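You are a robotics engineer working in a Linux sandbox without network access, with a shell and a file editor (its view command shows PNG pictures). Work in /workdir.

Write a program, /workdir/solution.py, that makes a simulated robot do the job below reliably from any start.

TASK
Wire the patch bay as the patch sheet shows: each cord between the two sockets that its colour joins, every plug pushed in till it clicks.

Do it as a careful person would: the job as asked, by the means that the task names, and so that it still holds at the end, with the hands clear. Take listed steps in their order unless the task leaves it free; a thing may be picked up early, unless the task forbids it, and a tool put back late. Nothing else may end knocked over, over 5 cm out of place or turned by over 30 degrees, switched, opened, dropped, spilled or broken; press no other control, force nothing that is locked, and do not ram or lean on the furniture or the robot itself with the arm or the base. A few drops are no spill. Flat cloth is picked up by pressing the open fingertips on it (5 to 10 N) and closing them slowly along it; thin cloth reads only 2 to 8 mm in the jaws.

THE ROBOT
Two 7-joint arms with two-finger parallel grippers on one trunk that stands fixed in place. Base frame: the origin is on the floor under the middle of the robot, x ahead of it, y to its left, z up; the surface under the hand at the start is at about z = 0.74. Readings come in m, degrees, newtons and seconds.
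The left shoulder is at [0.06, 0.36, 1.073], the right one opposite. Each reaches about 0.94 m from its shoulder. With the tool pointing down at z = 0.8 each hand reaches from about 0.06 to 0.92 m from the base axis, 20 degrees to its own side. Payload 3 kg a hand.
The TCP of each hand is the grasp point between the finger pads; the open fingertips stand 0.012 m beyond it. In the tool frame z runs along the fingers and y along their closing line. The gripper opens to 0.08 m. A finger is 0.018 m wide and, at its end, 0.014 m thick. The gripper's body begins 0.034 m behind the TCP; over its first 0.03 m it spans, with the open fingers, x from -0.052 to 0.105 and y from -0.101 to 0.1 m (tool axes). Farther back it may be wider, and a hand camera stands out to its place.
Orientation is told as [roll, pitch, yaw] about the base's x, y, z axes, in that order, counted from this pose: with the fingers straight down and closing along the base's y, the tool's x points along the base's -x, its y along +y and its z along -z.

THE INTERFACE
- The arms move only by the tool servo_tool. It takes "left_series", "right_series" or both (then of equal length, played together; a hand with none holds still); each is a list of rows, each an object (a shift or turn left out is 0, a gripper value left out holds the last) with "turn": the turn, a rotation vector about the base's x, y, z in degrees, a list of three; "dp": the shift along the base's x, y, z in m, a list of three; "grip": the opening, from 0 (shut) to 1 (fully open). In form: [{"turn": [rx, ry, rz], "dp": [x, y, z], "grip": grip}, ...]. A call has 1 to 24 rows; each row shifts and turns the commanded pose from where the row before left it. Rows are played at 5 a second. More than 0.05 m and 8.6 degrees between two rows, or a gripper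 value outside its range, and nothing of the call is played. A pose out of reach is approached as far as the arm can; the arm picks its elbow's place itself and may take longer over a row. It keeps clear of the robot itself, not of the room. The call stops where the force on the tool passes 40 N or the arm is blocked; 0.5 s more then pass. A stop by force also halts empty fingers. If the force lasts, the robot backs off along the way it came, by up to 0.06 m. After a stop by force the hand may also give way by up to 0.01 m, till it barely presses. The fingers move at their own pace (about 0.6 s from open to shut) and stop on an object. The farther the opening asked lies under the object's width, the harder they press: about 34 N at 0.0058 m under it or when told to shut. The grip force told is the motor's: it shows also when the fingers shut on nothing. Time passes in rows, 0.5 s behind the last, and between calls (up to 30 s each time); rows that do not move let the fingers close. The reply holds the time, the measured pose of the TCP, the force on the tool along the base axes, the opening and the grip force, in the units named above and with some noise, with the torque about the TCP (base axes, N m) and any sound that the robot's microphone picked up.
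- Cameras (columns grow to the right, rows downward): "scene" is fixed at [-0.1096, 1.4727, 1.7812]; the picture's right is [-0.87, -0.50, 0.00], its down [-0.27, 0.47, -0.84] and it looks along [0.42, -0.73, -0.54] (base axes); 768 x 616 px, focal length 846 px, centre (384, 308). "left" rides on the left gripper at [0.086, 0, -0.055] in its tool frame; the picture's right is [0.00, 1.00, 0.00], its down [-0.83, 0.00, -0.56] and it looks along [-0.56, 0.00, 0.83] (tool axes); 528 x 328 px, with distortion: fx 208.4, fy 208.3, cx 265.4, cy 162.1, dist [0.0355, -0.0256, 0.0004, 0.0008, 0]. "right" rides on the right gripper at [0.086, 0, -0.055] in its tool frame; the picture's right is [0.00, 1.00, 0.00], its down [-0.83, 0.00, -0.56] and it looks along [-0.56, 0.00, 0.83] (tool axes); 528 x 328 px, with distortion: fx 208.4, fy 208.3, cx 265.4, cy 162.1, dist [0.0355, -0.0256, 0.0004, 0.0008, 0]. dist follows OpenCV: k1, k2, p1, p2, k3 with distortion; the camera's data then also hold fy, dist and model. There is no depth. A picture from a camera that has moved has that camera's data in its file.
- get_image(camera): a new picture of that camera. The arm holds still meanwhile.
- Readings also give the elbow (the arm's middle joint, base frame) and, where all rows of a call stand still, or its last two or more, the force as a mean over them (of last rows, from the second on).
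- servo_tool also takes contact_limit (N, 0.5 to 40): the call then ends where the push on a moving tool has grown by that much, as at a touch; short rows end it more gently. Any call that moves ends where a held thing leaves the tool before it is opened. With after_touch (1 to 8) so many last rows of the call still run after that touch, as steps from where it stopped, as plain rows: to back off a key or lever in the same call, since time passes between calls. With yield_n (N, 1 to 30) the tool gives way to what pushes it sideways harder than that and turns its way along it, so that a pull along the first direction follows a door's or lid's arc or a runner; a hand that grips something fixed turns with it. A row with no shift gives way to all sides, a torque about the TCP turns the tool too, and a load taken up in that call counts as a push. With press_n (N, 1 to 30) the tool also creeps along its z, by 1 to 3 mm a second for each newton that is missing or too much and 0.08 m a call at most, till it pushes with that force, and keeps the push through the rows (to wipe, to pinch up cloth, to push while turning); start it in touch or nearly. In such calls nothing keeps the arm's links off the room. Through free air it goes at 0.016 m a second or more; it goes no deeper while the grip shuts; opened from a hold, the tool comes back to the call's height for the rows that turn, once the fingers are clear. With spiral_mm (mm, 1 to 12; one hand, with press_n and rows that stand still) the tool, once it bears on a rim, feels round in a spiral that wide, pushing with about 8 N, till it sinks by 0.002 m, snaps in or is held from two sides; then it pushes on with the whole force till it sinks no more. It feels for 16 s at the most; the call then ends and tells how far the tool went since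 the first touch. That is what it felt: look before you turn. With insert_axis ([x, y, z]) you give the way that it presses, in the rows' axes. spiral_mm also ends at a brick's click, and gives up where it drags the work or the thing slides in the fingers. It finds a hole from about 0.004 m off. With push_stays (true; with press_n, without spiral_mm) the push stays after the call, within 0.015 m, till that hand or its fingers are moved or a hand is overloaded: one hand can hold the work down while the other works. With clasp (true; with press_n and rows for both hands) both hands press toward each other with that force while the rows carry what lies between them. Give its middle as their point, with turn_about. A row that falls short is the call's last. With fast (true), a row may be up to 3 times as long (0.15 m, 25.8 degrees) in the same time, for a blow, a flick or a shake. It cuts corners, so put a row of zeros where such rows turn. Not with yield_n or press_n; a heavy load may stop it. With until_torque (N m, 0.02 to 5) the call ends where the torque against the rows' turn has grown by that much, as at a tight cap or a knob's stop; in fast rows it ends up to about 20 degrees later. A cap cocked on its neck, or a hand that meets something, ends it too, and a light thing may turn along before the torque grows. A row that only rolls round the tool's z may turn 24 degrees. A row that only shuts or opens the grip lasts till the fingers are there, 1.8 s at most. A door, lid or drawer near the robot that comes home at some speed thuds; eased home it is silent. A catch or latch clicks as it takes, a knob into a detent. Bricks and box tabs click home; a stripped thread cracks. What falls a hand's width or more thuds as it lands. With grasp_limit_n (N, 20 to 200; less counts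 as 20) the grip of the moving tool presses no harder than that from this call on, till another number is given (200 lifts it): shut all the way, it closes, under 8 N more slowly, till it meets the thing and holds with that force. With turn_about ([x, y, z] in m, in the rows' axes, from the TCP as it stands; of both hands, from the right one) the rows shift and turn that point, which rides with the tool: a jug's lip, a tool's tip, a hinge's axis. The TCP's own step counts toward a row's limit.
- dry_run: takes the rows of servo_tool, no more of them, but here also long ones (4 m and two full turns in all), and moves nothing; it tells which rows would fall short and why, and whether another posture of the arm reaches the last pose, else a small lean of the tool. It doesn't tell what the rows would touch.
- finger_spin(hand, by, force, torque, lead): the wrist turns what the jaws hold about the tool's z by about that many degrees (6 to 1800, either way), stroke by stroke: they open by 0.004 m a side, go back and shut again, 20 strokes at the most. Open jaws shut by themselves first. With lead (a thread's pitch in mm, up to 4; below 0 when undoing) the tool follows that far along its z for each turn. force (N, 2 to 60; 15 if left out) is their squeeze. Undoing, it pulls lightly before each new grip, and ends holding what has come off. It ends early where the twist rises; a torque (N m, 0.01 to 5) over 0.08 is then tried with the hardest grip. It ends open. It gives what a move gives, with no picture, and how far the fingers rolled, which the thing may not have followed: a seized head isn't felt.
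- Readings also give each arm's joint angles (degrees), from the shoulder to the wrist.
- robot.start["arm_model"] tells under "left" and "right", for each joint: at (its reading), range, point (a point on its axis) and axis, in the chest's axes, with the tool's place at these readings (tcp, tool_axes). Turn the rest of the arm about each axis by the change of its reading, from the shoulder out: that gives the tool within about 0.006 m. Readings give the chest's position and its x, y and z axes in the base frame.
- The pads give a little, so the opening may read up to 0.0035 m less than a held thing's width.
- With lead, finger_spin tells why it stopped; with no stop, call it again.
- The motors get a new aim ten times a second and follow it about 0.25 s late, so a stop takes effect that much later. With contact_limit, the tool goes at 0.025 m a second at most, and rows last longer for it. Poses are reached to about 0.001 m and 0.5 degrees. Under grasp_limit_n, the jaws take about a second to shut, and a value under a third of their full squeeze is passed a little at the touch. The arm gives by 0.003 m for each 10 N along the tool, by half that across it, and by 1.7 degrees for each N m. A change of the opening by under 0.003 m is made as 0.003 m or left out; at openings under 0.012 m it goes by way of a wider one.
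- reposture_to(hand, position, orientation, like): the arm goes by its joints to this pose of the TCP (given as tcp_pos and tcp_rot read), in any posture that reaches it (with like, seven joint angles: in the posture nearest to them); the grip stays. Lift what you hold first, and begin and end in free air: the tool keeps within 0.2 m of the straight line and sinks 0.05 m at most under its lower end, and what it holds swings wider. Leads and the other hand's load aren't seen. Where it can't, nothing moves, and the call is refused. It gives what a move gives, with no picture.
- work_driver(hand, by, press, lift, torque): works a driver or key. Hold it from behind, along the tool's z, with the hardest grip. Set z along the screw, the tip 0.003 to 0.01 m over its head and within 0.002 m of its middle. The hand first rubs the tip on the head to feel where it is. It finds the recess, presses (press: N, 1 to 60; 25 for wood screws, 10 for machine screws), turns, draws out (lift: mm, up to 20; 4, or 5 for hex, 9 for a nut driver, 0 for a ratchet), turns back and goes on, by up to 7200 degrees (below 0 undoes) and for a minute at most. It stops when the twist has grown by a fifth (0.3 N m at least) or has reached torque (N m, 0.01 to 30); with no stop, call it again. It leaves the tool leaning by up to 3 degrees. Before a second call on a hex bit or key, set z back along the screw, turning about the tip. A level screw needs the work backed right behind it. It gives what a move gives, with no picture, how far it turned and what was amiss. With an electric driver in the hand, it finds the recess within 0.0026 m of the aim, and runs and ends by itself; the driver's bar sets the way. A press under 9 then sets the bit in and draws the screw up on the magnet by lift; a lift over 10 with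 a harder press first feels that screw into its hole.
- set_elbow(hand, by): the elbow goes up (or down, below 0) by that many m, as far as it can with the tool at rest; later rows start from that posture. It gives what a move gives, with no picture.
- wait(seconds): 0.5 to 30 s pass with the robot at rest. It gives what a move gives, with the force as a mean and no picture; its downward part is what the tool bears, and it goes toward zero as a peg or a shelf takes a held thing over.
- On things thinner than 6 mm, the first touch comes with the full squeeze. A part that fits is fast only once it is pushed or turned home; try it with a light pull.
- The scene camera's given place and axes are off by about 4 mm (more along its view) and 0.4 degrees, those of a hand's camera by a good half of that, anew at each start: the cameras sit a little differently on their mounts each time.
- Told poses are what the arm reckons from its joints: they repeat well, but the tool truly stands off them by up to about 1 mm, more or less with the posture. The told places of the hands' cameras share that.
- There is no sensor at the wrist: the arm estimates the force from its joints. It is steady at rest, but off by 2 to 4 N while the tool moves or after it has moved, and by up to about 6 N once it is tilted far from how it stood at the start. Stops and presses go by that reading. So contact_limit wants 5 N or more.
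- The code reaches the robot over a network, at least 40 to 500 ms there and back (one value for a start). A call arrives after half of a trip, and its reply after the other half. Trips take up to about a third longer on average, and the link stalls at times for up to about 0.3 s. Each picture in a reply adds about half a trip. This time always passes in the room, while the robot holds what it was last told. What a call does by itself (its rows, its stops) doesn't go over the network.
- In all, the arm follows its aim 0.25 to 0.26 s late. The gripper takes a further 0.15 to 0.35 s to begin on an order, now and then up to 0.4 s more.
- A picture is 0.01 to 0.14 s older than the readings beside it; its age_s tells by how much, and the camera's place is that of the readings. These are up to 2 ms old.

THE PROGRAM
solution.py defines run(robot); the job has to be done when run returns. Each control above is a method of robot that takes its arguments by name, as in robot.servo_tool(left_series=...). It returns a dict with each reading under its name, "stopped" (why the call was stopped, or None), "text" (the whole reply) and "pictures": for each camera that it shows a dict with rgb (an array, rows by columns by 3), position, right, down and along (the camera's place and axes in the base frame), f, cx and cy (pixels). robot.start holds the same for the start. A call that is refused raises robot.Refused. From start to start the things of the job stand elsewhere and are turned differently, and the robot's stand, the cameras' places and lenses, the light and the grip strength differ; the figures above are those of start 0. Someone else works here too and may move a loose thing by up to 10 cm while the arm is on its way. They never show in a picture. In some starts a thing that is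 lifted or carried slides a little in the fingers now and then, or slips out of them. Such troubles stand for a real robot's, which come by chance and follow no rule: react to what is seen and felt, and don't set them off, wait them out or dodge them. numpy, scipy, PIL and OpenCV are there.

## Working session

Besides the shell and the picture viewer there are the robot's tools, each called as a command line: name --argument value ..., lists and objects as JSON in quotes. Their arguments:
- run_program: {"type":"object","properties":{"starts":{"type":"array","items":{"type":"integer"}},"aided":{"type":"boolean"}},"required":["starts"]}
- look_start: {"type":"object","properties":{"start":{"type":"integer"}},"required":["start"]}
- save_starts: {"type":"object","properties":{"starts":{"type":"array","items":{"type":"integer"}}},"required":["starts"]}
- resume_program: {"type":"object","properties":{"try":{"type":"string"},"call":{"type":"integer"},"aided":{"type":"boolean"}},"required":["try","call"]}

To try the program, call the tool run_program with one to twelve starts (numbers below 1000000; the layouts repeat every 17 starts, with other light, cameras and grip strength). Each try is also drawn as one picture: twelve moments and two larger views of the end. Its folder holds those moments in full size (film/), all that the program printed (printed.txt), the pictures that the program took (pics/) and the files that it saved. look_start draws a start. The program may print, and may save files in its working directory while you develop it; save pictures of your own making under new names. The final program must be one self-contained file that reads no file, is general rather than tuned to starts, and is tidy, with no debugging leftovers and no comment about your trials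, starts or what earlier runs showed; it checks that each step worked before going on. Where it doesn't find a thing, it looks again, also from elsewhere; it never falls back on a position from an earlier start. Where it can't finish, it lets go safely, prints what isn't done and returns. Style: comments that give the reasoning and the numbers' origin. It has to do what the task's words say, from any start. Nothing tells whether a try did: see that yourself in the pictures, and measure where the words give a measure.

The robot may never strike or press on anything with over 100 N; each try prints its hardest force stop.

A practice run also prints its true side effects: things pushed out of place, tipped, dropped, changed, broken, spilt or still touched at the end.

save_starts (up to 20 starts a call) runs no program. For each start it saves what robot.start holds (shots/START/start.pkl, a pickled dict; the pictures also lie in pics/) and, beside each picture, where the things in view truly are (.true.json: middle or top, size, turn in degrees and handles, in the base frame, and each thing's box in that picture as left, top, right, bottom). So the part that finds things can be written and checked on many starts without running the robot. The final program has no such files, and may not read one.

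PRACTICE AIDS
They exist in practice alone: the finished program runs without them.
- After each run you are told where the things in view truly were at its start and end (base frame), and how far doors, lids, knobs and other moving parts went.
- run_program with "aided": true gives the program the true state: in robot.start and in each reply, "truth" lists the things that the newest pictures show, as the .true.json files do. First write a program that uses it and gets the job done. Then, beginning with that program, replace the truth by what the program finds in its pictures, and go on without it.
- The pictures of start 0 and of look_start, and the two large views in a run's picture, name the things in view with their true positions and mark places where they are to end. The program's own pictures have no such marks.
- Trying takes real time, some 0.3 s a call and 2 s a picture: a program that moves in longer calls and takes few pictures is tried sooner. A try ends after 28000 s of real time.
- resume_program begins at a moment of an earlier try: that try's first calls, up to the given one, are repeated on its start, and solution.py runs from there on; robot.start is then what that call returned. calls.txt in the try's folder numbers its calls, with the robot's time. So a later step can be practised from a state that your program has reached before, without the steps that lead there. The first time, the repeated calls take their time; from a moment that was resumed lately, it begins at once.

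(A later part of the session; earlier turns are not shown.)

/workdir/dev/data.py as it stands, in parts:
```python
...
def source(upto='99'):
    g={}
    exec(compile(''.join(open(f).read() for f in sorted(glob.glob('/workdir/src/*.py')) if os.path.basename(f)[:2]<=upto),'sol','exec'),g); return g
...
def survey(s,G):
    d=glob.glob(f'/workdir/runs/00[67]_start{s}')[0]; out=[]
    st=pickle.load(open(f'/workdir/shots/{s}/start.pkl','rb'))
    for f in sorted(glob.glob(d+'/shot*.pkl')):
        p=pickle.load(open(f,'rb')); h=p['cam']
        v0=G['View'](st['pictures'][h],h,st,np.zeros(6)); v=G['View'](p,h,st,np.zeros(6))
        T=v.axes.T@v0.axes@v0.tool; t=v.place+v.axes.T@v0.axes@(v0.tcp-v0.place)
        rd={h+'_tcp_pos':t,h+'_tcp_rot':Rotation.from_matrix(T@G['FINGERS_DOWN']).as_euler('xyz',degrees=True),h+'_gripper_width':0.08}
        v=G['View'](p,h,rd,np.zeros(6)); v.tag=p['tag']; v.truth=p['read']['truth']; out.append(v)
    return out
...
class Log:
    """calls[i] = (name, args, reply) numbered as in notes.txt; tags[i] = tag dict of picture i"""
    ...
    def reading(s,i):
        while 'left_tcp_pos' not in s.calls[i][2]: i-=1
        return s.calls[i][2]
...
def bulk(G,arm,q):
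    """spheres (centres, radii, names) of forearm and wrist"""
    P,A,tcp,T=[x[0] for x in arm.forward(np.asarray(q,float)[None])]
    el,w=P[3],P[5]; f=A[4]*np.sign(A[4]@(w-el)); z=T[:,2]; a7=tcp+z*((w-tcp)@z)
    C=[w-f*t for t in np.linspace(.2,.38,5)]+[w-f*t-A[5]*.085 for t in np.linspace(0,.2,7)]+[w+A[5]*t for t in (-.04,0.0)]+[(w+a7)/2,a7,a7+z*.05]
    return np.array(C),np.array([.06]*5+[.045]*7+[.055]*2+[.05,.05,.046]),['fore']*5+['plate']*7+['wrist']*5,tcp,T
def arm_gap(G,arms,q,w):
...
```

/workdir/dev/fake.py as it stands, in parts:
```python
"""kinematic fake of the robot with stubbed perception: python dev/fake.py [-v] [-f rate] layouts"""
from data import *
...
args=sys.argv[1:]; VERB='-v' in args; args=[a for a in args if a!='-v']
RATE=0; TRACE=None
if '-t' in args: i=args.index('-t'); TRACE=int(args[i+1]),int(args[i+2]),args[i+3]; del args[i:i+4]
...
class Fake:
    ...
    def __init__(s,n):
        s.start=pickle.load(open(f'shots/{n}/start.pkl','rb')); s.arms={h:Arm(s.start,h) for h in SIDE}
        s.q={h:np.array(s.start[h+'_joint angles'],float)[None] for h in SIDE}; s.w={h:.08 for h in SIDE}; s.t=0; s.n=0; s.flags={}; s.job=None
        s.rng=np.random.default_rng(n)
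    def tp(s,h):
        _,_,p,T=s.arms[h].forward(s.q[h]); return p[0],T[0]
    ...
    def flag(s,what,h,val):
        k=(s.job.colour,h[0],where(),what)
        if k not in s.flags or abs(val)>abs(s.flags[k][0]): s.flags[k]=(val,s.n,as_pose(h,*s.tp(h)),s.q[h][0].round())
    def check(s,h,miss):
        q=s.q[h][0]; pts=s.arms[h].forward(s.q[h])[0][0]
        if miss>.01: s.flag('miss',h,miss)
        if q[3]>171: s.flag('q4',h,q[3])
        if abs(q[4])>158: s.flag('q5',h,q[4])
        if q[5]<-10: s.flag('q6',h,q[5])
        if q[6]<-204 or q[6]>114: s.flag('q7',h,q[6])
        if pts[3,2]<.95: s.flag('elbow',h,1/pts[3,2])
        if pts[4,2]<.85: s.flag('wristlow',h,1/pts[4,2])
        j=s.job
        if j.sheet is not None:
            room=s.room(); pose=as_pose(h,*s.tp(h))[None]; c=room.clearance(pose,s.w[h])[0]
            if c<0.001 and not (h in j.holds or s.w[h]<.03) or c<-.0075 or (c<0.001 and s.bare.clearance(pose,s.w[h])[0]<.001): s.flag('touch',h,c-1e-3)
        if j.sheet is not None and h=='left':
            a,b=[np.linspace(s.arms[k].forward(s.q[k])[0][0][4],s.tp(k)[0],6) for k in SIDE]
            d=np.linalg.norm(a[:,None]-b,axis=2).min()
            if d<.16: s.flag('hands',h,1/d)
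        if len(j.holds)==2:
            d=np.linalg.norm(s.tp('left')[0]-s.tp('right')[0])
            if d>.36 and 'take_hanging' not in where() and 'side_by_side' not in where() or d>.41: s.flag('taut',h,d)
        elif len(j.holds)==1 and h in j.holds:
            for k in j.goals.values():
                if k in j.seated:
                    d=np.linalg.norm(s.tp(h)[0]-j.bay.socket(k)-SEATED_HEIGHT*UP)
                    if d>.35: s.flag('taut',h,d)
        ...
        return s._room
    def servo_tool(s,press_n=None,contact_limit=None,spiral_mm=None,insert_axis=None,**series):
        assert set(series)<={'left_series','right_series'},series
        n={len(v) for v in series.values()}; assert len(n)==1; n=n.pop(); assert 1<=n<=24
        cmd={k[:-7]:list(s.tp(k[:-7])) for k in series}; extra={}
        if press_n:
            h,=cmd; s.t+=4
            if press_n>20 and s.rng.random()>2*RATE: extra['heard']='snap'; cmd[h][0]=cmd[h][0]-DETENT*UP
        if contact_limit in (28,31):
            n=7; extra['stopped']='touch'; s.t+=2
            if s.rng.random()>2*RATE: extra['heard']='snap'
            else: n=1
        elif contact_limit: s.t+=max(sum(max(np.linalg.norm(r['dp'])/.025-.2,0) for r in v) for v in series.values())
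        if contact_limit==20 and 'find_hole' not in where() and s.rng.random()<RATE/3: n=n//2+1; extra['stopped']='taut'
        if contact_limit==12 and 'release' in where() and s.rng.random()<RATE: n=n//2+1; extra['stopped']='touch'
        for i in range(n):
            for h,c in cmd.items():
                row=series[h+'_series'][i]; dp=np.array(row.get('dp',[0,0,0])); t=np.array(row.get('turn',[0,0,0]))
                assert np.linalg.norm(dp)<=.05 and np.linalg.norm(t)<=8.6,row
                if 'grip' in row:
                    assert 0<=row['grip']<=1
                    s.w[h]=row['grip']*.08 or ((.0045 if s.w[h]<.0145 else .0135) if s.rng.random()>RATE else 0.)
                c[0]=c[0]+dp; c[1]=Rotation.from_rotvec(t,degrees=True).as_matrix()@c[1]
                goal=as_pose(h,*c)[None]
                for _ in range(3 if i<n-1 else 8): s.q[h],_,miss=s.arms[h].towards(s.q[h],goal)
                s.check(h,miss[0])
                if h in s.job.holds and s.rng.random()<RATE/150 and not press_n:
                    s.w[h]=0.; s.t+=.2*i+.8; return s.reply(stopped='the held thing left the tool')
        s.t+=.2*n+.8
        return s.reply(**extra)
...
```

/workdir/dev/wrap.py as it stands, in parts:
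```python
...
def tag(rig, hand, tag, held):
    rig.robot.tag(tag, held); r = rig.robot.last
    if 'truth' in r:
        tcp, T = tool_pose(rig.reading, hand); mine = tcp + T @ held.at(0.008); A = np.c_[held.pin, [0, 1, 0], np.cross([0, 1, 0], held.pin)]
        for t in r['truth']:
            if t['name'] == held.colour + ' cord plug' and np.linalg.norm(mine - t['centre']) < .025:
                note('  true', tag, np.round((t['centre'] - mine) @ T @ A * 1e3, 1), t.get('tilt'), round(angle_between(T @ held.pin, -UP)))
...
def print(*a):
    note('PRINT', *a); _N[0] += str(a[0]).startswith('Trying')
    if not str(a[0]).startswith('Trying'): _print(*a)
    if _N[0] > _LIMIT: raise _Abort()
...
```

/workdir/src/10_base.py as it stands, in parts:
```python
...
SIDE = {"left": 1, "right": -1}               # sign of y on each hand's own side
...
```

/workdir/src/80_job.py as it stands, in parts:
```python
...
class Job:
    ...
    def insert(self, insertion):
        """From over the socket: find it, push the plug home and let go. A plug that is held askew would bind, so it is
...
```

```bash
cd /workdir && python - <<'E'
s=open('dev/data.py').read()
s=s.replace("[w-f*t-A[5]*.085 for t in np.linspace(0,.2,7)]+[w+A[5]*t for t in (-.04,0.0)]+[(w+a7)/2,a7,a7+z*.05]","[w-f*t+A[5]*.085 for t in np.linspace(0,.2,7)]+[w+A[5]*t for t in (.04,0.0)]+[(w+a7)/2,a7-z*.01,a7+z*.04]")
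s=s.replace("[.06]*5+[.045]*7+[.055]*2+[.05,.05,.046]","[.06]*5+list(np.linspace(.066,.04,7))+[.055]*2+[.05,.048,.064]")
open('dev/data.py','w').write(s)
s=open('dev/fake.py').read()
a=s.index("        if j.sheet is not None and h=='left':"); b=s.index("        if len(j.holds)==2:")
s=s[:a]+"""        if np.linalg.norm(s.tp('left')[0]-s.tp('right')[0])<.5:
            g=arm_gap(G,s.arms,{k:s.q[k][0] for k in SIDE},s.w)
            if g[0]<GAP: s.flag('gap '+g[1],h,g[0]-1)
"""+s[b:]
s=s.replace("RATE=0; TRACE=None","RATE=0; TRACE=None; GAP=float(os.environ.get('GAP',.015))")
open('dev/fake.py','w').write(s)
E
python - <<'E'
import sys; sys.path.insert(0,'dev')
from data import *
G=source(); out=[]
for d in sorted(glob.glob('runs/02[01]_*')):
    L=Log(d[5:]); arms={h:G['Arm'](L.calls[0][2],h) for h in G['SIDE']}; seen=[]
    for i,(n,a,r) in enumerate(L.calls):
        if n!='servo_tool' or np.linalg.norm(np.subtract(r['left_tcp_pos'],r['right_tcp_pos']))>.45: continue
        g=arm_gap(G,arms,{h:r[h+'_joint angles'] for h in arms},{h:r[h+'_gripper_width'] for h in arms})
        if g[0]<.025 and not(seen and i-seen[-1]<3) and d!='runs/020_start37': seen.append(i); out.append((round(float(g[0]),3),g[1],d[7:8]+d[-2:],i,[G['as_pose'](h,*G['tool_pose'](r,h))[2:5].round(2).tolist() for h in arms]))
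print(len(out))
for o in sorted(out)[:30]: print(*o)
E
```

```text
153
-0.057 arms 032 485 [[0.81, -159.3, 76.4], [1.17, -60.2, -14.5]]
-0.044 arms 032 488 [[0.81, -157.9, 76.4], [1.17, -60.2, -14.5]]
-0.043 arms 141 464 [[0.82, -178.1, 73.2], [1.17, -30.4, -10.1]]
-0.039 arms 029 390 [[0.81, -158.9, 73.3], [1.17, -60.0, -13.9]]
-0.038 arms 029 393 [[0.81, -159.2, 73.3], [1.17, -60.0, -13.9]]
-0.029 arms 141 461 [[0.82, -178.0, 73.2], [1.17, -30.4, -10.1]]
-0.021 rplate 142 150 [[1.17, -215.2, -6.1], [0.84, -49.0, 34.4]]
-0.021 rplate 148 161 [[1.17, -215.0, -14.0], [0.82, -40.5, 40.4]]
-0.02 rplate 040 134 [[1.17, -154.8, -5.9], [0.93, 110.0, -25.0]]
-0.019 rplate 142 164 [[1.17, -155.0, -6.1], [0.94, 110.2, -25.0]]
-0.019 rplate 145 51 [[1.17, 60.1, -21.9], [0.93, 110.2, -25.0]]
-0.013 rplate 039 89 [[1.17, 60.2, -13.8], [0.98, 110.2, -14.7]]
-0.012 rplate 148 158 [[1.17, -215.0, -14.0], [0.85, -39.9, 39.9]]
-0.01 rplate 039 51 [[1.17, 60.0, -13.8], [0.98, 110.0, -14.9]]
-0.01 rplate 144 544 [[1.17, -215.2, -6.4], [0.94, 110.4, -24.9]]
-0.008 rplate 031 48 [[1.17, 60.0, -13.9], [0.94, 109.9, -24.9]]
-0.008 rplate 142 75 [[1.17, 59.9, -14.1], [0.93, 109.8, -25.0]]
-0.008 rplate 148 49 [[1.17, 59.8, -14.2], [0.94, 109.6, -25.1]]
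-0.007 rplate 144 528 [[1.17, -93.8, -5.7], [0.93, 110.1, -24.9]]
-0.007 rplate 145 336 [[1.17, 60.2, -14.3], [0.94, 110.3, -24.7]]
-0.007 rplate 154 368 [[1.17, 60.0, -14.0], [0.94, 110.4, -25.1]]
-0.006 lwrist 144 391 [[0.98, -110.2, -15.6], [1.17, 0.0, -34.0]]
-0.005 lwrist 150 67 [[0.98, -54.9, -14.8], [1.17, 155.2, -6.0]]
-0.005 rplate 033 329 [[1.17, 60.0, -13.7], [0.94, 110.0, -25.2]]
-0.005 rplate 143 199 [[1.17, -215.3, -21.8], [0.94, 110.2, -24.6]]
-0.005 rwrist 144 479 [[1.17, -94.9, -6.2], [0.98, 55.2, -14.9]]
-0.005 rwrist 144 534 [[1.17, -94.6, -6.0], [0.98, 54.8, -14.9]]
-0.004 rplate 032 392 [[1.17, 60.3, -13.9], [0.98, 109.9, -15.1]]
-0.004 rplate 039 395 [[1.17, 60.1, -14.0], [0.94, 109.8, -24.8]]
-0.004 rplate 154 226 [[1.17, -214.8, -14.2], [0.93, 110.3, -24.9]]
```

```bash
cd /workdir && wc -l src/*.py && cat src/10_base.py src/50_arm.py
```

```text
   68 src/10_base.py
   86 src/20_view.py
  143 src/30_bay.py
   97 src/35_sheet.py
  297 src/40_plug.py
  164 src/50_arm.py
  213 src/60_plan.py
  170 src/70_rig.py
  556 src/80_job.py
 1794 total
import contextlib
import itertools

import cv2
import numpy as np
from scipy import ndimage, optimize
from scipy.spatial.transform import Rotation

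# ---------------------------------------------------------------------------
# Geometry
# ---------------------------------------------------------------------------

UP = np.array([0.0, 0.0, 1.0])
FINGERS_DOWN = np.diag([-1.0, 1.0, -1.0])     # the tool's axes at roll = pitch = yaw = 0
SIDE = {"left": 1, "right": -1}               # sign of y on each hand's own side
OTHER = {"left": "right", "right": "left"}
MID_YAW = {"left": -78, "right": 78}          # the wrists turn about 165 degrees either way from here
CAMERA_AT = np.array([0.086, 0.0, -0.055])    # hand camera in the tool frame (data sheet)
CAMERA_ALONG = np.array([-0.56, 0.0, 0.83])
FULL_OPENING = 0.08
TABLE = 0.74


def unit(v):
    v = np.asarray(v, float)
    return v / np.maximum(np.linalg.norm(v, axis=-1, keepdims=True), 1e-12)


def turn(axis, degrees):
    return Rotation.from_rotvec(unit(axis) * np.radians(degrees)).as_matrix()


def tool_axes(angles):
    """Tool orientation for (yaw, pitch, roll); a positive pitch lifts the camera and leans the hand away from it."""
    return Rotation.from_euler("ZYX", angles, degrees=True).as_matrix() @ FINGERS_DOWN


def wrist_range(hand, yaws):
    """Yaws counted the way that the wrist turns."""
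    return (np.asarray(yaws, float) - MID_YAW[hand] + 180) % 360 - 180 + MID_YAW[hand]


def as_pose(hand, position, axes):
    """[x, y, z, yaw, pitch, roll]"""
    angles = Rotation.from_matrix(axes @ FINGERS_DOWN).as_euler("ZYX", degrees=True)
    angles[..., 0] = wrist_range(hand, angles[..., 0])
    return np.concatenate([position, angles], -1)


def shifted(pose, by):
    return pose + np.concatenate([by, np.zeros_like(by)], -1)


def heading(v):
    return np.degrees(np.arctan2(v[1], v[0]))


def angle_between(a, b):
    return np.degrees(np.arccos(np.clip(np.dot(unit(a), unit(b)), -1, 1)))


def grid(*axes):
    return np.stack(np.meshgrid(*axes, indexing="ij"), -1)


def tool_pose(reply, hand):
    axes = Rotation.from_euler("xyz", reply[hand + "_tcp_rot"], degrees=True).as_matrix()
    return np.array(reply[hand + "_tcp_pos"], float), axes @ FINGERS_DOWN


# ---------------------------------------------------------------------------
# What the arm can reach, and what the hand would touch
# ---------------------------------------------------------------------------

REST = np.array([0.0, -10.0, 0.0, 135.0, 0.0, 55.0, 0.0])    # joint angles with the hand ahead of its shoulder


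class Arm:
    """The arm's joints, worked for many poses at once."""

    def __init__(self, start, hand):
        model, chest = start["arm_model"][hand], np.array(start["chest axes"])
        self.zero = np.array(model["at"])
        self.low, self.high = np.array(model["range"]).T
        self.points = start["chest position"] + np.array(model["point"]) @ chest
        self.joint_axes = unit(np.array(model["axis"]) @ chest)
        self.tcp, self.tool = tool_pose(start, hand)
        _, _, tcp, tool = self.forward(REST[None])
        self.rest_pose = as_pose(hand, tcp[0], tool[0])

    def forward(self, joints):
        rotation, offset = np.tile(np.eye(3), (len(joints), 1, 1)), np.zeros((len(joints), 3))
        points, axes = [], []
        for point, axis, angle in zip(self.points, self.joint_axes, np.radians(joints - self.zero).T):
            points.append(rotation @ point + offset)
            axes.append(rotation @ axis)
            rotation = rotation @ Rotation.from_rotvec(angle[:, None] * axis).as_matrix()
            offset = points[-1] - rotation @ point
        return np.stack(points, 1), np.stack(axes, 1), rotation @ self.tcp + offset, rotation @ self.tool

    def towards(self, joints, goals, pull=0.0):
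        """One step of the least joint motion, as the arm takes it. Returns joint angles, their places and the miss in m."""
        points, axes, tcp, tool = self.forward(joints)
        twist = Rotation.from_matrix(tool_axes(goals[:, 3:]) @ tool.transpose(0, 2, 1)).as_rotvec()
        error = np.c_[goals[:, :3] - tcp, 0.3 * twist]            # a radian counts as 0.3 m
        jacobian = np.concatenate([np.cross(axes, tcp[:, None] - points), 0.3 * axes], 2)
        inverse = jacobian @ np.linalg.inv(jacobian.transpose(0, 2, 1) @ jacobian + 2e-4 * np.eye(6))
        to_rest = pull * np.radians(REST - joints)
        step = to_rest + np.einsum("nji,ni->nj", inverse, error - np.einsum("nj,nji->ni", to_rest, jacobian))
        return np.clip(joints + np.clip(np.degrees(step), -20, 20), self.low, self.high), points, np.linalg.norm(error, axis=1)

    def postures(self, poses):
        """The plain posture for each pose, reached straight from rest."""
        joints = np.tile(REST, (len(poses), 1))
        for share in np.r_[np.linspace(0, 1, 13)[1:], np.ones(8)]:
            joints, points, miss = self.towards(joints, self.rest_pose + share * (poses - self.rest_pose), 0.1 * (share < 1))
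        return joints, points, miss

    def cramp(self, joints):
        """0 for an easy posture, growing near the joints' limits."""
        margin = np.minimum(joints - self.low, self.high - joints)
        margin[:, 3] = np.minimum(margin[:, 3], joints[:, 3] - 35)        # the elbow is straight at 27 degrees
        return (np.maximum(1 - margin / 25, 0) ** 2).sum(1) * 4

    def strain(self, poses):
        """A cost for each pose, infinite where it is out of reach or the wrist's bulk would come down on the bay."""
        joints, points, miss = self.postures(poses)
        cost = self.cramp(joints) + (joints[:, 4] / 100) ** 2
        return np.where((miss < 0.003) & (points[:, 4, 2] > BAY_TOP + 0.085), cost, np.inf)

    def follow(self, joints, ways):
        """For each of several ways from the present posture: the worst miss, and a cost for the worst posture on it."""
        joints, worst_miss, worst = np.tile(joints, (len(ways), 1)), 0, 0
        stops = np.swapaxes(ways, 0, 1)
        for goals in np.concatenate([np.linspace(here, goal, 16) for here, goal in zip(stops, stops[1:])]):
            joints, _, miss = self.towards(self.towards(joints, goals)[0], goals)
            worst_miss = np.maximum(worst_miss, miss)
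            worst = np.maximum(worst, self.cramp(joints) + np.clip(1 - joints[:, 5] / 12, 0, 2) ** 2)
        return worst_miss, worst + 5 * (joints[:, 5] < 0)


def box(x, y, z, tilt=0):
    """A part of the hand from its extents in the tool frame; each has its mirror image in y."""
    low, high = np.array([x, y, z]).T
    return (low + high) / 2, (high - low) / 2, turn([0, 1, 0], tilt)


def hand_boxes(opening):
    """The fingertips first. From the data sheet, and from touching the table at several tilts."""
    gap = opening / 2
    return [box((-0.009, 0.009), (gap, gap + 0.0145), (-0.008, 0.012)),
            box((-0.0095, 0.0095), (gap + 0.005, gap + 0.021), (-0.018, -0.008)),
            box((-0.0105, 0.0105), (gap + 0.008, gap + 0.027), (-0.036, -0.018)),
            box((-0.02, 0.02), (0, 0.102), (-0.1, -0.034)),                       # body
            box((-0.029, 0.029), (0, 0.05), (-0.11, -0.065)),                     # where it thickens to its mount
            box((-0.052, 0), (0, 0.018), (-0.08, -0.043)),                        # the block opposite the camera
            box((0.081, 0.105), (0, 0.013), (-0.078, -0.053), tilt=-34),          # camera
            box((0.02, 0.09), (0, 0.007), (-0.089, -0.079), tilt=-20),            # its bracket
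            box((-0.04, 0.04), (0, 0.092), (-0.155, -0.108)),                     # guide handle and cable
            box((-0.046, 0.046), (0, 0.046), (-0.26, -0.1))]                      # wrist


def in_tool(poses, points):
    """Coordinates of every point in the tool frame of every pose."""
    return ((points - poses[:, None, :3]) @ tool_axes(poses[:, 3:])).astype(np.float32)


def distances(local, boxes):
    """Distance of tool-frame points from the nearest of the boxes."""
    local = np.stack([local[..., 0], np.abs(local[..., 1]), local[..., 2]], -1)
    nearest = np.full(local.shape[:-1], np.inf, np.float32)
    for middle, half, axes in boxes:
        beyond = np.abs((local - middle.astype(np.float32)) @ axes.astype(np.float32)) - half.astype(np.float32)
        np.maximum(beyond, 0, out=beyond)
        np.minimum(nearest, np.einsum("...i,...i", beyond, beyond), out=nearest)
    return np.sqrt(nearest)


def lowest_point(poses, boxes):
    corners = np.concatenate([middle + (grid(*[(-1, 1)] * 3).reshape(-1, 3) * half) @ axes.T
                              for middle, half, axes in boxes])
    corners = np.r_[corners, corners * [1, -1, 1]]
    return poses[:, 2] + (tool_axes(poses[:, 3:])[:, 2] @ corners.T).min(1)


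def arch(first, second):
    """Points 0.01 m apart on a cord between two seated plugs: it stands up as half an ellipse, 0.16 m high."""
    angles = np.linspace(0, np.pi, 37)[:, None]
    return (first + second) / 2 + np.cos(angles) * (first - second) / 2 + (SEATED_HEIGHT + 0.16 * np.sin(angles)) * UP


class Room:
    """Rigid things that the hand must keep off, and loose ones that it had better not brush."""

    def __init__(self, bay, sheet, seated, loose=(), cords=()):
        case = grid(np.linspace(-1, 1, 14), np.linspace(-1, 1, 38), [0]).reshape(-1, 3) * [*BAY_HALF, 0]
        rim = case[(np.abs(case[:, :2]) > BAY_HALF - 1e-4).any(1)]
        face = grid([0], np.linspace(-1, 1, 22) * SHEET_HALF_WIDTH, np.linspace(*SHEET_SPAN, 16)).reshape(-1, 3)
        brackets = [(x, y * (BAY_HALF[1] + 0.01), -0.04) for x in (-0.012, 0.012) for y in (1, -1)]
        gland = [(BAY_HALF[0] + x, -0.135, -0.025) for x in (0.01, 0.03)]         # where the bay's own cable leaves
        parts = [(bay.world(np.r_[case, rim - 0.015 * UP, rim - 0.03 * UP]), 0), (sheet.world(face), 0.012),
                 (bay.world(brackets), 0.012), (bay.world(gland), 0.018)]
        parts += [(bay.socket(s) + np.outer(np.arange(0.005, SEATED_HEIGHT + 0.002, 0.008), UP), BARREL) for s in seated]
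        self.rigid = np.concatenate([points for points, _ in parts])
        self.radii = np.concatenate([np.full(len(points), radius) for points, radius in parts])
        self.arches = np.concatenate([np.zeros((0, 3))] + [arch(bay.socket(a), bay.socket(b)) for a, b in
                                                           itertools.combinations(seated, 2) if seated[a] == seated[b]])
        self.bay, self.loose, self.cords = bay, loose, dict(cords)

    def clearance(self, poses, opening):
        """Least distance of the hand from anything rigid; the fingertips may go down to the table."""
        boxes = hand_boxes(opening)
        near = np.linalg.norm(self.rigid - poses[:, :3].mean(0), axis=1) < 0.3 + np.ptp(poses[:, :3], axis=0).max()
        gaps = distances(in_tool(poses, self.rigid[near]), boxes) - self.radii[near]
        return np.minimum(gaps.min(1, initial=1), lowest_point(poses, boxes[1:]) - TABLE)

    def brushing(self, poses, opening, besides=None):
        """A cost for the cords and loose plugs that the hand would push aside."""
        boxes = hand_boxes(opening)
        # An arch gives way easily at its top, less so just over a plug.
        depth = np.maximum(1 - distances(in_tool(poses, self.arches), boxes) / 0.01, 0)
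        cost = depth @ (0.015 / (self.arches[:, 2] - BAY_TOP - SEATED_HEIGHT + 0.02))
        soft = np.concatenate([np.zeros((0, 3)), *self.cords.values()])
        soft = soft[np.linalg.norm(soft - poses[:, :3].mean(0), axis=1) < 0.25]
        if besides:
            soft = soft[off_axis(soft, besides) > 0.012]
        cost += 0.3 * np.sqrt((distances(in_tool(poses, soft), boxes) < 0.003).sum(1))
        for plug in self.loose:
            if not besides or np.linalg.norm(plug.middle - besides.middle) > 0.008:
                gaps = distances(in_tool(poses, plug.at(np.linspace(HEEL, TIP, 9))), boxes)
                cost += np.maximum(np.r_[[BARREL] * 5, [PIN] * 4] + 0.003 - gaps, 0).max(1) / 0.002
        return cost
```

```bash
cd /workdir && cat src/60_plan.py
```

```text
# ---------------------------------------------------------------------------
# Planning grasps and insertions
# ---------------------------------------------------------------------------
# A plug is held at a slant between the fingertips, so that its cord passes the palm. Stood upright over a socket,
# the hand then leans by that same slant. It is counted negative where the cord leaves on the camera's side; only
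# then is the camera uppermost at the socket, and clear of the bay.

GOOD_SLANTS = (-58, -66, -74)                 # under 56 the camera would touch the table, over 76 the hand the bay
SLANTS = (*GOOD_SLANTS, -90, 50, 70, 90, 110)  # the others serve only to lift the cord
STEEP_SLANT = -46             # taken once a socket has the pin, where the hand would come too close
LEAN = {BACK: 105, FRONT: 0}  # which way a hand leans at a socket: out along the row, or towards the robot
TAKING_YAWS = {BACK: (36, 100), FRONT: (-198, -100)}       # of the left hand at a hanging plug, short of the wrist's ends
GRIP_AT = -0.011              # far back on the barrel, which keeps the hand high over the bay
OPENINGS = (0.028, 0.021)     # round a 0.014 barrel; the narrow one fits between close neighbours
PINCH_AT, PINCH_OPENING = TAIL - 0.011, 0.014     # on the cord, half a finger's width behind the plug
DETENT = 0.01                 # how far short of home a pin meets the socket's spring
HOVER = PIN_LENGTH + 0.01     # over its seat, a plug's tip clears the bay and a cord that lies on it
STAND_OFF = 0.055             # where the last look is taken before the fingers go down


class Plan:
    def __init__(self, hand, pose, cost, **details):
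        self.hand, self.pose, self.cost = hand, pose, cost
        self.__dict__.update(details)


def cheapest(plans):
    return min((p for p in plans if p and np.isfinite(p.cost)), key=lambda p: p.cost, default=None)


def tightness(clearance):
    return np.where(clearance < 0.002, np.inf, (np.maximum(0.014 - clearance, 0) / 0.008) ** 2)


def in_hand(pose, plug):
    axes = tool_axes(pose[3:])
    return Plug(plug.colour, (plug.middle - pose[:3]) @ axes, plug.pin @ axes)


def slant_of(held):
    return np.degrees(np.arctan2(held.pin[0], held.pin[2]))


def holding(held, middles, yaws):
    """Hand poses that stand the held plug upright with its middle at the given places."""
    angles = np.stack([yaws, np.full(np.shape(yaws), -slant_of(held)), np.zeros(np.shape(yaws))], -1)
    return np.concatenate([middles - tool_axes(angles) @ held.middle, angles], -1)


def leaning(hand, held, inward):
    """The yaw at which a hand with an upright plug leans `inward` degrees round from the robot towards its own side."""
    return wrist_range(hand, -SIDE[hand] * inward + 180 * (slant_of(held) < 0))


def caught_cords(room, plug, poses, opening):
    """Per pose: how many points of foreign cord lie under or between the fingertips."""
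    jaws = [box((-0.012, 0.012), (0, opening / 2 + 0.0145), (-0.012, 0.02))]
    count = np.zeros(len(poses))
    for colour, points in room.cords.items():
        gap = off_axis(points, plug)
        foreign = points[(gap < 0.04) & (gap > (0.012 if colour in (plug.colour, "white") else 0.004))]
        count += (distances(in_tool(poses, foreign), jaws) < 0.001).sum(1)
    return count


def plan_grasps(room, hand, arm, plug, pinch=False):
    """The best grasp at each slant. A pinch takes the cord instead, where a plug has no room beside it."""
    top = unit(UP - plug.pin[2] * plug.pin + 1e-6)
    outs, axes, slants = [], [], []
    for roll, slant in itertools.product(range(0, 360, 15), (-90, 90) if pinch else SLANTS):
        out = turn(plug.pin, roll) @ top
        sine, cosine = np.sin(np.radians(abs(slant))), np.cos(np.radians(slant))
        x, z = np.sign(slant) * (sine * plug.pin + cosine * out), cosine * plug.pin - sine * out
        if z[2] < -0.6 and out[2] > -0.2 and abs(np.cross(z, x)[2]) < 0.55:
            outs.append(out), axes.append(np.c_[x, np.cross(z, x), z]), slants.append(slant)
    if not outs:
        return []
    outs, slants = np.array(outs), np.array(slants)
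    # Taken square on, the pads lie evenly about the TCP; slanted, they reach further forward.
    on_axis = as_pose(hand, plug.at(np.where(np.abs(slants) < 80, GRIP_AT, PINCH_AT if pinch else -0.003)), np.array(axes))
    plans = []
    for opening in (PINCH_OPENING,) if pinch else OPENINGS:
        # The fingertips stay 0.7 mm over the table, which leaves the plug's axis up to 9 mm beyond the TCP.
        sunk = TABLE + 0.0007 - lowest_point(on_axis, hand_boxes(opening)[:1])
        offset = np.maximum(sunk / np.maximum(outs[:, 2], 0.05), 0.003)
        poses = shifted(on_axis, offset[:, None] * outs)
        way = [shifted(poses, step * outs) for step in (0, 0.02, STAND_OFF)] + [shifted(poses, STAND_OFF * outs + 0.05 * UP)]
        cost = (tightness(np.min([room.clearance(p, opening) for p in way], 0)) + arm.strain(poses)
                + room.brushing(poses, opening, plug) + 0.5 * room.brushing(way[2], opening, plug)
                + np.where(offset < 0.0098, np.maximum(offset - 0.0085, 0) / 0.001, np.inf)
                + 0.7 * caught_cords(room, plug, poses, opening) + (poses[:, 5] / 25) ** 2
                + 0.8 * (opening != OPENINGS[0]))
        plans += [Plan(hand, poses[i], cost[i], plug=plug, out=outs[i], opening=opening, slant=slants[i], pinch=pinch)
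                  for i in range(len(poses))]
    return [best for slant in SLANTS if (best := cheapest(p for p in plans if p.slant == slant))]


def plan_hanging_grasp(room, hand, arm, plug, cord, row, slants):
    """The grasp on a hanging plug, which the lightest touch on its wavy cord would push away. The hand comes in
    off-centre, and if need be askew, so that its camera passes beside the cord; closing sets the plug straight.
    The cord has to pass on the side of the other hand, or it would later be led across the camera and hook on it."""
    tilt, side = Rotation.align_vectors([plug.pin], [-UP])[0].as_matrix(), SIDE[hand]
    ways, holds, costs = [], [], []
    for slant, extra, offset, skew in itertools.product(slants, range(-30, 61, 15), (0.008, 0.015, 0.022), (0, 8, 16)):
        held = ideal_hold(plug.colour, slant)
        yaw = leaning(hand, held, LEAN[row]) - side * extra
        axes = tilt @ tool_axes(np.array([yaw, -slant, 0]))
        out = np.cross(plug.pin, axes[:, 1])
        axes = turn(out, side * skew) @ axes
        level = axes[:, 1] - plug.pin * axes[2, 1] / plug.pin[2]      # the way that a finger pushes the hanging plug
        pose = as_pose(hand, plug.at(GRIP_AT + FIT_SHORT) - axes @ held.at(GRIP_AT) - side * offset * level, axes)
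        if not TAKING_YAWS[row][0] < side * pose[3] < TAKING_YAWS[row][1]:
            continue
        ways.append([shifted(pose, back * out) for back in (0.075, 0.05, 0.025, 0.0125, 0)])
        holds.append(held)
        # At the least slant the cord runs up right by the camera; a hand pitched much less pushes the plug away.
        costs.append(0.5 * slants[slant] + (slant == GOOD_SLANTS[0]) + (max(52 - pose[4], 0) / 8) ** 2
                     + (extra / 45) ** 2 + (offset / 0.025) ** 2 + (skew / 12) ** 2 + (pose[5] / 25) ** 2)
    if not ways:
        return None
    poses, shape = np.reshape(ways, (-1, 6)), np.shape(ways)[:2]
    local = in_tool(poses, cord)
    local[..., 1] = np.maximum(side * local[..., 1], 0)
    gaps = distances(local, hand_boxes(FULL_OPENING)[3:]).min(1).reshape(shape).min(1)
    costs = (costs + np.where(gaps < 0.005, np.inf, (np.maximum(0.02 - gaps, 0) / 0.005) ** 2)
             + arm.strain(poses).reshape(shape).mean(1) + tightness(room.clearance(poses, FULL_OPENING).reshape(shape).min(1))
             + room.brushing(poses, FULL_OPENING).reshape(shape).max(1))
    return cheapest(Plan(hand, way[-1], cost, start=way[0], held=held, gap=gap) for way, held, cost, gap in zip(ways, holds, costs, gaps))


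def ideal_hold(colour, slant):
    """A plug in the tool frame, its axis 0.004 m beyond the TCP, where the pads have most of its barrel."""
    sine, cosine = np.sin(np.radians(slant)), np.cos(np.radians(slant))
    pin = np.array([sine, 0, cosine])
    return Plug(colour, -GRIP_AT * pin + 0.004 * np.array([cosine, 0, -sine]), pin)


def plan_insertion(room, hand, arm, held, socket):
    """The hand's best pose with the held plug seated, and whether it has to take a steeper hold halfway."""
    if not GOOD_SLANTS[-1] - 5 < slant_of(held) < 0:
        return None
    extras = np.arange(-22.5 if socket[0] == BACK else -45, 61, 7.5)
    yaws = leaning(hand, held, LEAN[socket[0]] + extras)
    seat = room.bay.socket(socket) + SHOULDER * UP
    poses = holding(held, seat, yaws)
    above = shifted(poses, HOVER * UP)
    cost = (arm.strain(np.r_[poses, above]).reshape(2, -1).mean(0) + (extras / 40) ** 2
            + room.brushing(poses, OPENINGS[1]) + 0.5 * room.brushing(above, OPENINGS[1]))
    hovering, seated, halfway, steep = (room.clearance(p, OPENINGS[1]) for p in (
        above, poses, shifted(poses, DETENT * UP), holding(ideal_hold(held.colour, STEEP_SLANT), seat, yaws)))
    costs = {False: cost + tightness(np.minimum(hovering, seated)),
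             True: cost + tightness(np.min([hovering, halfway, steep], 0)) + 1}
    plan = cheapest(Plan(hand, pose, c, socket=socket, regrip=regrip) for regrip in costs for pose, c in zip(poses, costs[regrip]))
    if plan:
        plan.way_in = plan_way_in(room, arm, plan.pose)
    return plan


def lean_of(pose):
    """The level direction from a socket to the hand that holds a plug upright over it."""
    return unit(tool_axes(pose[3:])[:, 2] * [-1, -1, 0])


def free_side(pose):
    """That direction, but never backwards: reach is short there, and the sheet near."""
    return unit(np.minimum(lean_of(pose), [0, 1, 0]))


def plan_way_in(room, arm, seated):
    """The pose from which the hand comes level to a socket, on the side that it leans to, which is free of plugs.
    From there it pushes the other cords aside; from above it would press them down over the socket."""
    poses = shifted(seated, HOVER * UP + np.outer(np.arange(0.04, 0.15, 0.02), free_side(seated)))
    good = np.cumprod(np.isfinite(arm.strain(poses)) & (room.clearance(poses, OPENINGS[1]) > 0.005))
    # An arch may lean 0.08 m out of the plane of its plugs.
    near = distances(in_tool(poses, room.arches), hand_boxes(OPENINGS[1])).min(1, initial=1) < 0.08
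    return poses[min(near.sum(), max(good.sum() - 1, 0))]


class HoleSearch:
    """How likely the hole is at each offset of the hand: along its lean, across it, and in height. The jaws centre a
    plug, so it is least sure along the lean, where it may have slid or swung in the fingers."""

    def __init__(self):
        self.offsets = 0.0005 * grid(*[np.arange(-count, count + 1) for count in (40, 6, 20)])
        self.belief = np.exp(-np.abs(self.offsets / [0.003, 0.0008, 0.002]).sum(3))

    def likeliest(self):
        belief = ndimage.gaussian_filter(self.belief, 1.5)            # the hand lands within about 0.7 mm
        level = np.unravel_index(belief.sum(2).argmax(), belief.shape[:2])
        return self.offsets[level][belief[level].argmax()]

    def learn(self, landing):
        """The tip came to rest at that offset; returns the chance that it is in the hole. Within 0.001 m it slips in,
        and may then jam at any depth. Further off it rests on the hole's edge, on the nut or, lower, on the case."""
        apart = np.linalg.norm(self.offsets[..., :2] - landing[:2], axis=3)
        depth = self.offsets[..., 2] - landing[2]
        enters = np.interp(apart, (0.0006, 0.0016), (0.95, 0))
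        surface = np.interp(apart, (0.001, PIN, 0.008, 0.008 + PIN), (0.001, 0, 0, 0.003))
        inside = 0.4 * enters * (depth > PIN)                         # its round tip can't jam any sooner
        outside = (1 - enters) * (np.exp(-(depth - surface) ** 2 / 0.0006 ** 2) + 0.004 * (depth < 0.004))
        chance = (self.belief * inside).sum() / ((self.belief * (inside + outside)).sum() + 1e-30)
        self.belief = ndimage.gaussian_filter(self.belief * (inside + outside), 0.6) + 1e-30     # a touch shifts the plug
        self.belief /= self.belief.max()
        return chance


def working_order(wiring):
    """[(colour, first socket, second socket)]. A hand needs room on one side of a socket, so the back row is filled
    from the middle outward, and each cord's back plug goes in before its front plug."""
    cords = [(colour, *sorted(ends)) for colour, ends in wiring.items()]
    return sorted(cords, key=lambda cord: (cord[1][0], abs(cord[1][1] - (COLUMNS - 1) / 2), cord[1][1]))
```

```bash
cd /workdir && cat src/70_rig.py
```

```text
# ---------------------------------------------------------------------------
# Moving
# ---------------------------------------------------------------------------

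class Setback(Exception):
    """A step did not work; the job looks again and has another go."""


TOUCH = 10                    # N: safely over the 2 to 6 N by which the force reading drifts
TAUT = 20                     # N: well over that drift and the few N of a cord that is merely pushed aside
SNAG = 12                     # N: a pull that begins to draw a plug out of its socket
FREE_HEIGHT = 1.03            # TCP height that clears the sheet (1.005) and the cords' arches (1.0)
PARKING = {hand: np.array([0.36, 0.55 * side, 1.15, 0, 0, 0]) for hand, side in SIDE.items()}


class Rig:
    """The robot, with its latest reading."""

    def __init__(self, robot):
        self.robot, self.reading = robot, robot.start
        self.arms = {hand: Arm(robot.start, hand) for hand in SIDE}
        self.mounts = {hand: np.zeros(6) for hand in SIDE}
        self.sounds = ""

    def call(self, control, **arguments):
        self.reading = getattr(self.robot, control)(**arguments)
        self.sounds += str(self.reading.get("heard", ""))
        return self.reading

    def heard(self, sound):
        """Whether that sound has come since it was last asked for."""
        before, self.sounds = self.sounds, self.sounds.replace(sound, "")
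        return sound in before

    def pose(self, hand):
        return as_pose(hand, *tool_pose(self.reading, hand))

    def joints(self, hand):
        return np.array(self.reading[hand + "_joint angles"])

    def width(self, hand):
        return self.reading[hand + "_gripper_width"]

    def picture(self, hand):
        picture = self.robot.get_image(camera=hand)["pictures"][hand]
        return View(picture, hand, self.reading, self.mounts[hand])

    def series(self, ways, step):
        """Rows that take the hands through their poses together. Yaw, pitch and roll change evenly, so a wrist never
        takes the long way round."""
        series = {hand: [] for hand in ways}
        stops = np.array([[self.pose(hand), *way] for hand, way in ways.items()]).swapaxes(0, 1)
        for here, goal in zip(stops, stops[1:]):
            yaw, pitch, roll = np.abs(goal - here)[:, 3:].T
            metres, degrees = np.linalg.norm((goal - here)[:, :3], axis=1).max(), np.hypot(yaw + roll, pitch).max()
            count = int(np.ceil(max(metres / step, degrees / min(300 * step, 8), 1)))
            for hand, poses in zip(ways, np.linspace(here, goal, count + 1, axis=1)):
                axes = tool_axes(poses[:, 3:])
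                turns = Rotation.from_matrix(axes[1:] @ axes[:-1].transpose(0, 2, 1)).as_rotvec(degrees=True)
                series[hand] += [{"dp": dp.tolist(), "turn": t.tolist()} for dp, t in zip(np.diff(poses[:, :3], axis=0), turns)]
        return series

    def play(self, ways, step=0.04, opening=None, **options):
        """Play {hand: poses}; returns why it was stopped, or None."""
        series = self.series(ways, step)
        for rows in series.values():
            if opening is not None:
                rows[0]["grip"] = opening / FULL_OPENING
        for first in range(0, len(rows), 24):
            part = {hand + "_series": rows[first:first + 24] for hand, rows in series.items()}
            if stopped := self.call("servo_tool", **part, **options)["stopped"]:
                return stopped
        return None

    def servo(self, hand, *way, **options):
        return self.play({hand: way}, **options)

    def miss(self, hand, goal):
        """How far the hand is from a pose, a degree counting as 1 mm (as it does at a held plug's tip)."""
        here = self.pose(hand)
        turned = Rotation.from_matrix(tool_axes(here[3:]) @ tool_axes(goal[3:]).T).magnitude()
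        return max(np.linalg.norm(here[:3] - goal[:3]), np.degrees(turned) / 1000)

    def go(self, ways, within=0.004, **options):
        """Go along ways that ought to be free."""
        for hand, way in ways.items():
            if self.arms[hand].follow(self.joints(hand), [[self.pose(hand), *way]])[0] > 0.08:
                note("stray", hand, self.pose(hand), way, self.joints(hand))
                self.straighten(hand, 0.15)
                raise Setback(f"the {hand} arm's joints would throw it off its way")
        stopped = self.play(ways, **options)
        for _ in range(2):
            if not stopped and (short := {h: way[-1:] for h, way in ways.items() if self.miss(h, way[-1]) > within}):
                stopped = self.play(short, step=0.02)
        for hand, way in ways.items():
            if stopped or self.miss(hand, way[-1]) > within + 0.002:
                note("short", hand, self.pose(hand), way[-1], self.joints(hand))
                raise Setback(f"the {hand} hand did not arrive ({stopped or 'out of reach'})")

    def move(self, hand, *way, **options):
        self.go({hand: way}, **options)

    def set_opening(self, hand, opening):
        self.call("servo_tool", **{hand + "_series": [{"grip": opening / FULL_OPENING}]})

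    def swerve(self, hand, goal):
        """A way through free air. Pitched through the line of the forearm, the wrist would bend over backwards, where it
        has only 33 degrees; a swerve in yaw takes it round that line instead."""
        here, swerves = self.pose(hand), np.array([0, 20, -20, 40, -40, 60, -60])
        ways = [[here, (here + goal) / 2 + [0, 0, 0, swerve, 0, 0], goal] for swerve in swerves]
        miss, cost = self.arms[hand].follow(self.joints(hand), ways)
        return ways[np.argmin(100 * miss + cost + (swerves / 50) ** 2)][1:]

    def rise(self, hand, height, **options):
        """Up to a height, the hand righting itself on the way so that the elbow doesn't fold up."""
        pose = self.pose(hand)
        if pose[2] < height - 0.005:
            return self.servo(hand, *self.swerve(hand, np.r_[pose[:2], height, pose[3], np.clip(pose[4], -15, 25), 0]), **options)
        return None

    def travel(self, hand, goal, **options):
        """To a pose by way of the free height."""
        self.rise(hand, FREE_HEIGHT)
        if goal[2] < FREE_HEIGHT - 0.005:
            over = np.r_[goal[:2], FREE_HEIGHT, goal[3], np.clip(goal[4], -25, 35), goal[5]]
            return self.move(hand, over, goal, **options)
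        return self.move(hand, goal, **options)

    def straighten(self, hand, swing):
        """Elbow and wrist creep round as the arm moves. Go back to the plain posture, which all plans count on, unless the
        tool would swing out by more than `swing` on the way. Raising the elbow first does much of it with the tool at rest."""
        arm, pose = self.arms[hand], self.pose(hand)
        (plain,), (places,), (miss,) = arm.postures(pose[None])

        def swings():
            return np.linalg.norm(arm.forward(np.linspace(self.joints(hand), plain, 9))[2] - pose[:3], axis=1).max() > swing

        if miss > 0.003 or np.abs(plain - self.joints(hand)).max() < 20:
            return
        with contextlib.suppress(self.robot.Refused):         # then the posture in hand will do, if less well
            if swings() and (low := places[3, 2] - self.reading[hand + "_elbow"][2]) > 0.01:
                self.call("set_elbow", hand=hand, by=float(low))
                note("elbow", hand, low, self.joints(hand), plain, self.miss(hand, pose))
            if not swings():
                self.call("reposture_to", hand=hand, position=pose[:3].tolist(), orientation=pose[:2:-1].tolist(), like=plain.tolist())
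            else: note("swing", hand, self.joints(hand), plain)

    def parked(self, hand):
        return self.miss(hand, PARKING[hand]) < 0.02

    def park(self, hand):
        """An empty hand goes out of the way."""
        if not self.parked(hand):
            self.rise(hand, FREE_HEIGHT)
            self.servo(hand, PARKING[hand], step=0.048)
            self.straighten(hand, np.inf)

    def look_from(self, hand, camera, pitch, yaw=0):
        """A picture from a place of the camera; pitched less, and so looking further ahead, if that is out of reach."""
        for tilt in pitch - np.arange(0, 41, 10):
            angles = np.array([yaw, tilt, 0])
            pose = np.r_[camera - tool_axes(angles) @ CAMERA_AT, angles]
            if self.arms[hand].strain(pose[None])[0] < 3:
                break
        self.rise(hand, min(FREE_HEIGHT, pose[2]))
        self.straighten(hand, 0.05)
        self.servo(hand, pose, step=0.048, opening=FULL_OPENING)
        return self.picture(hand)
```

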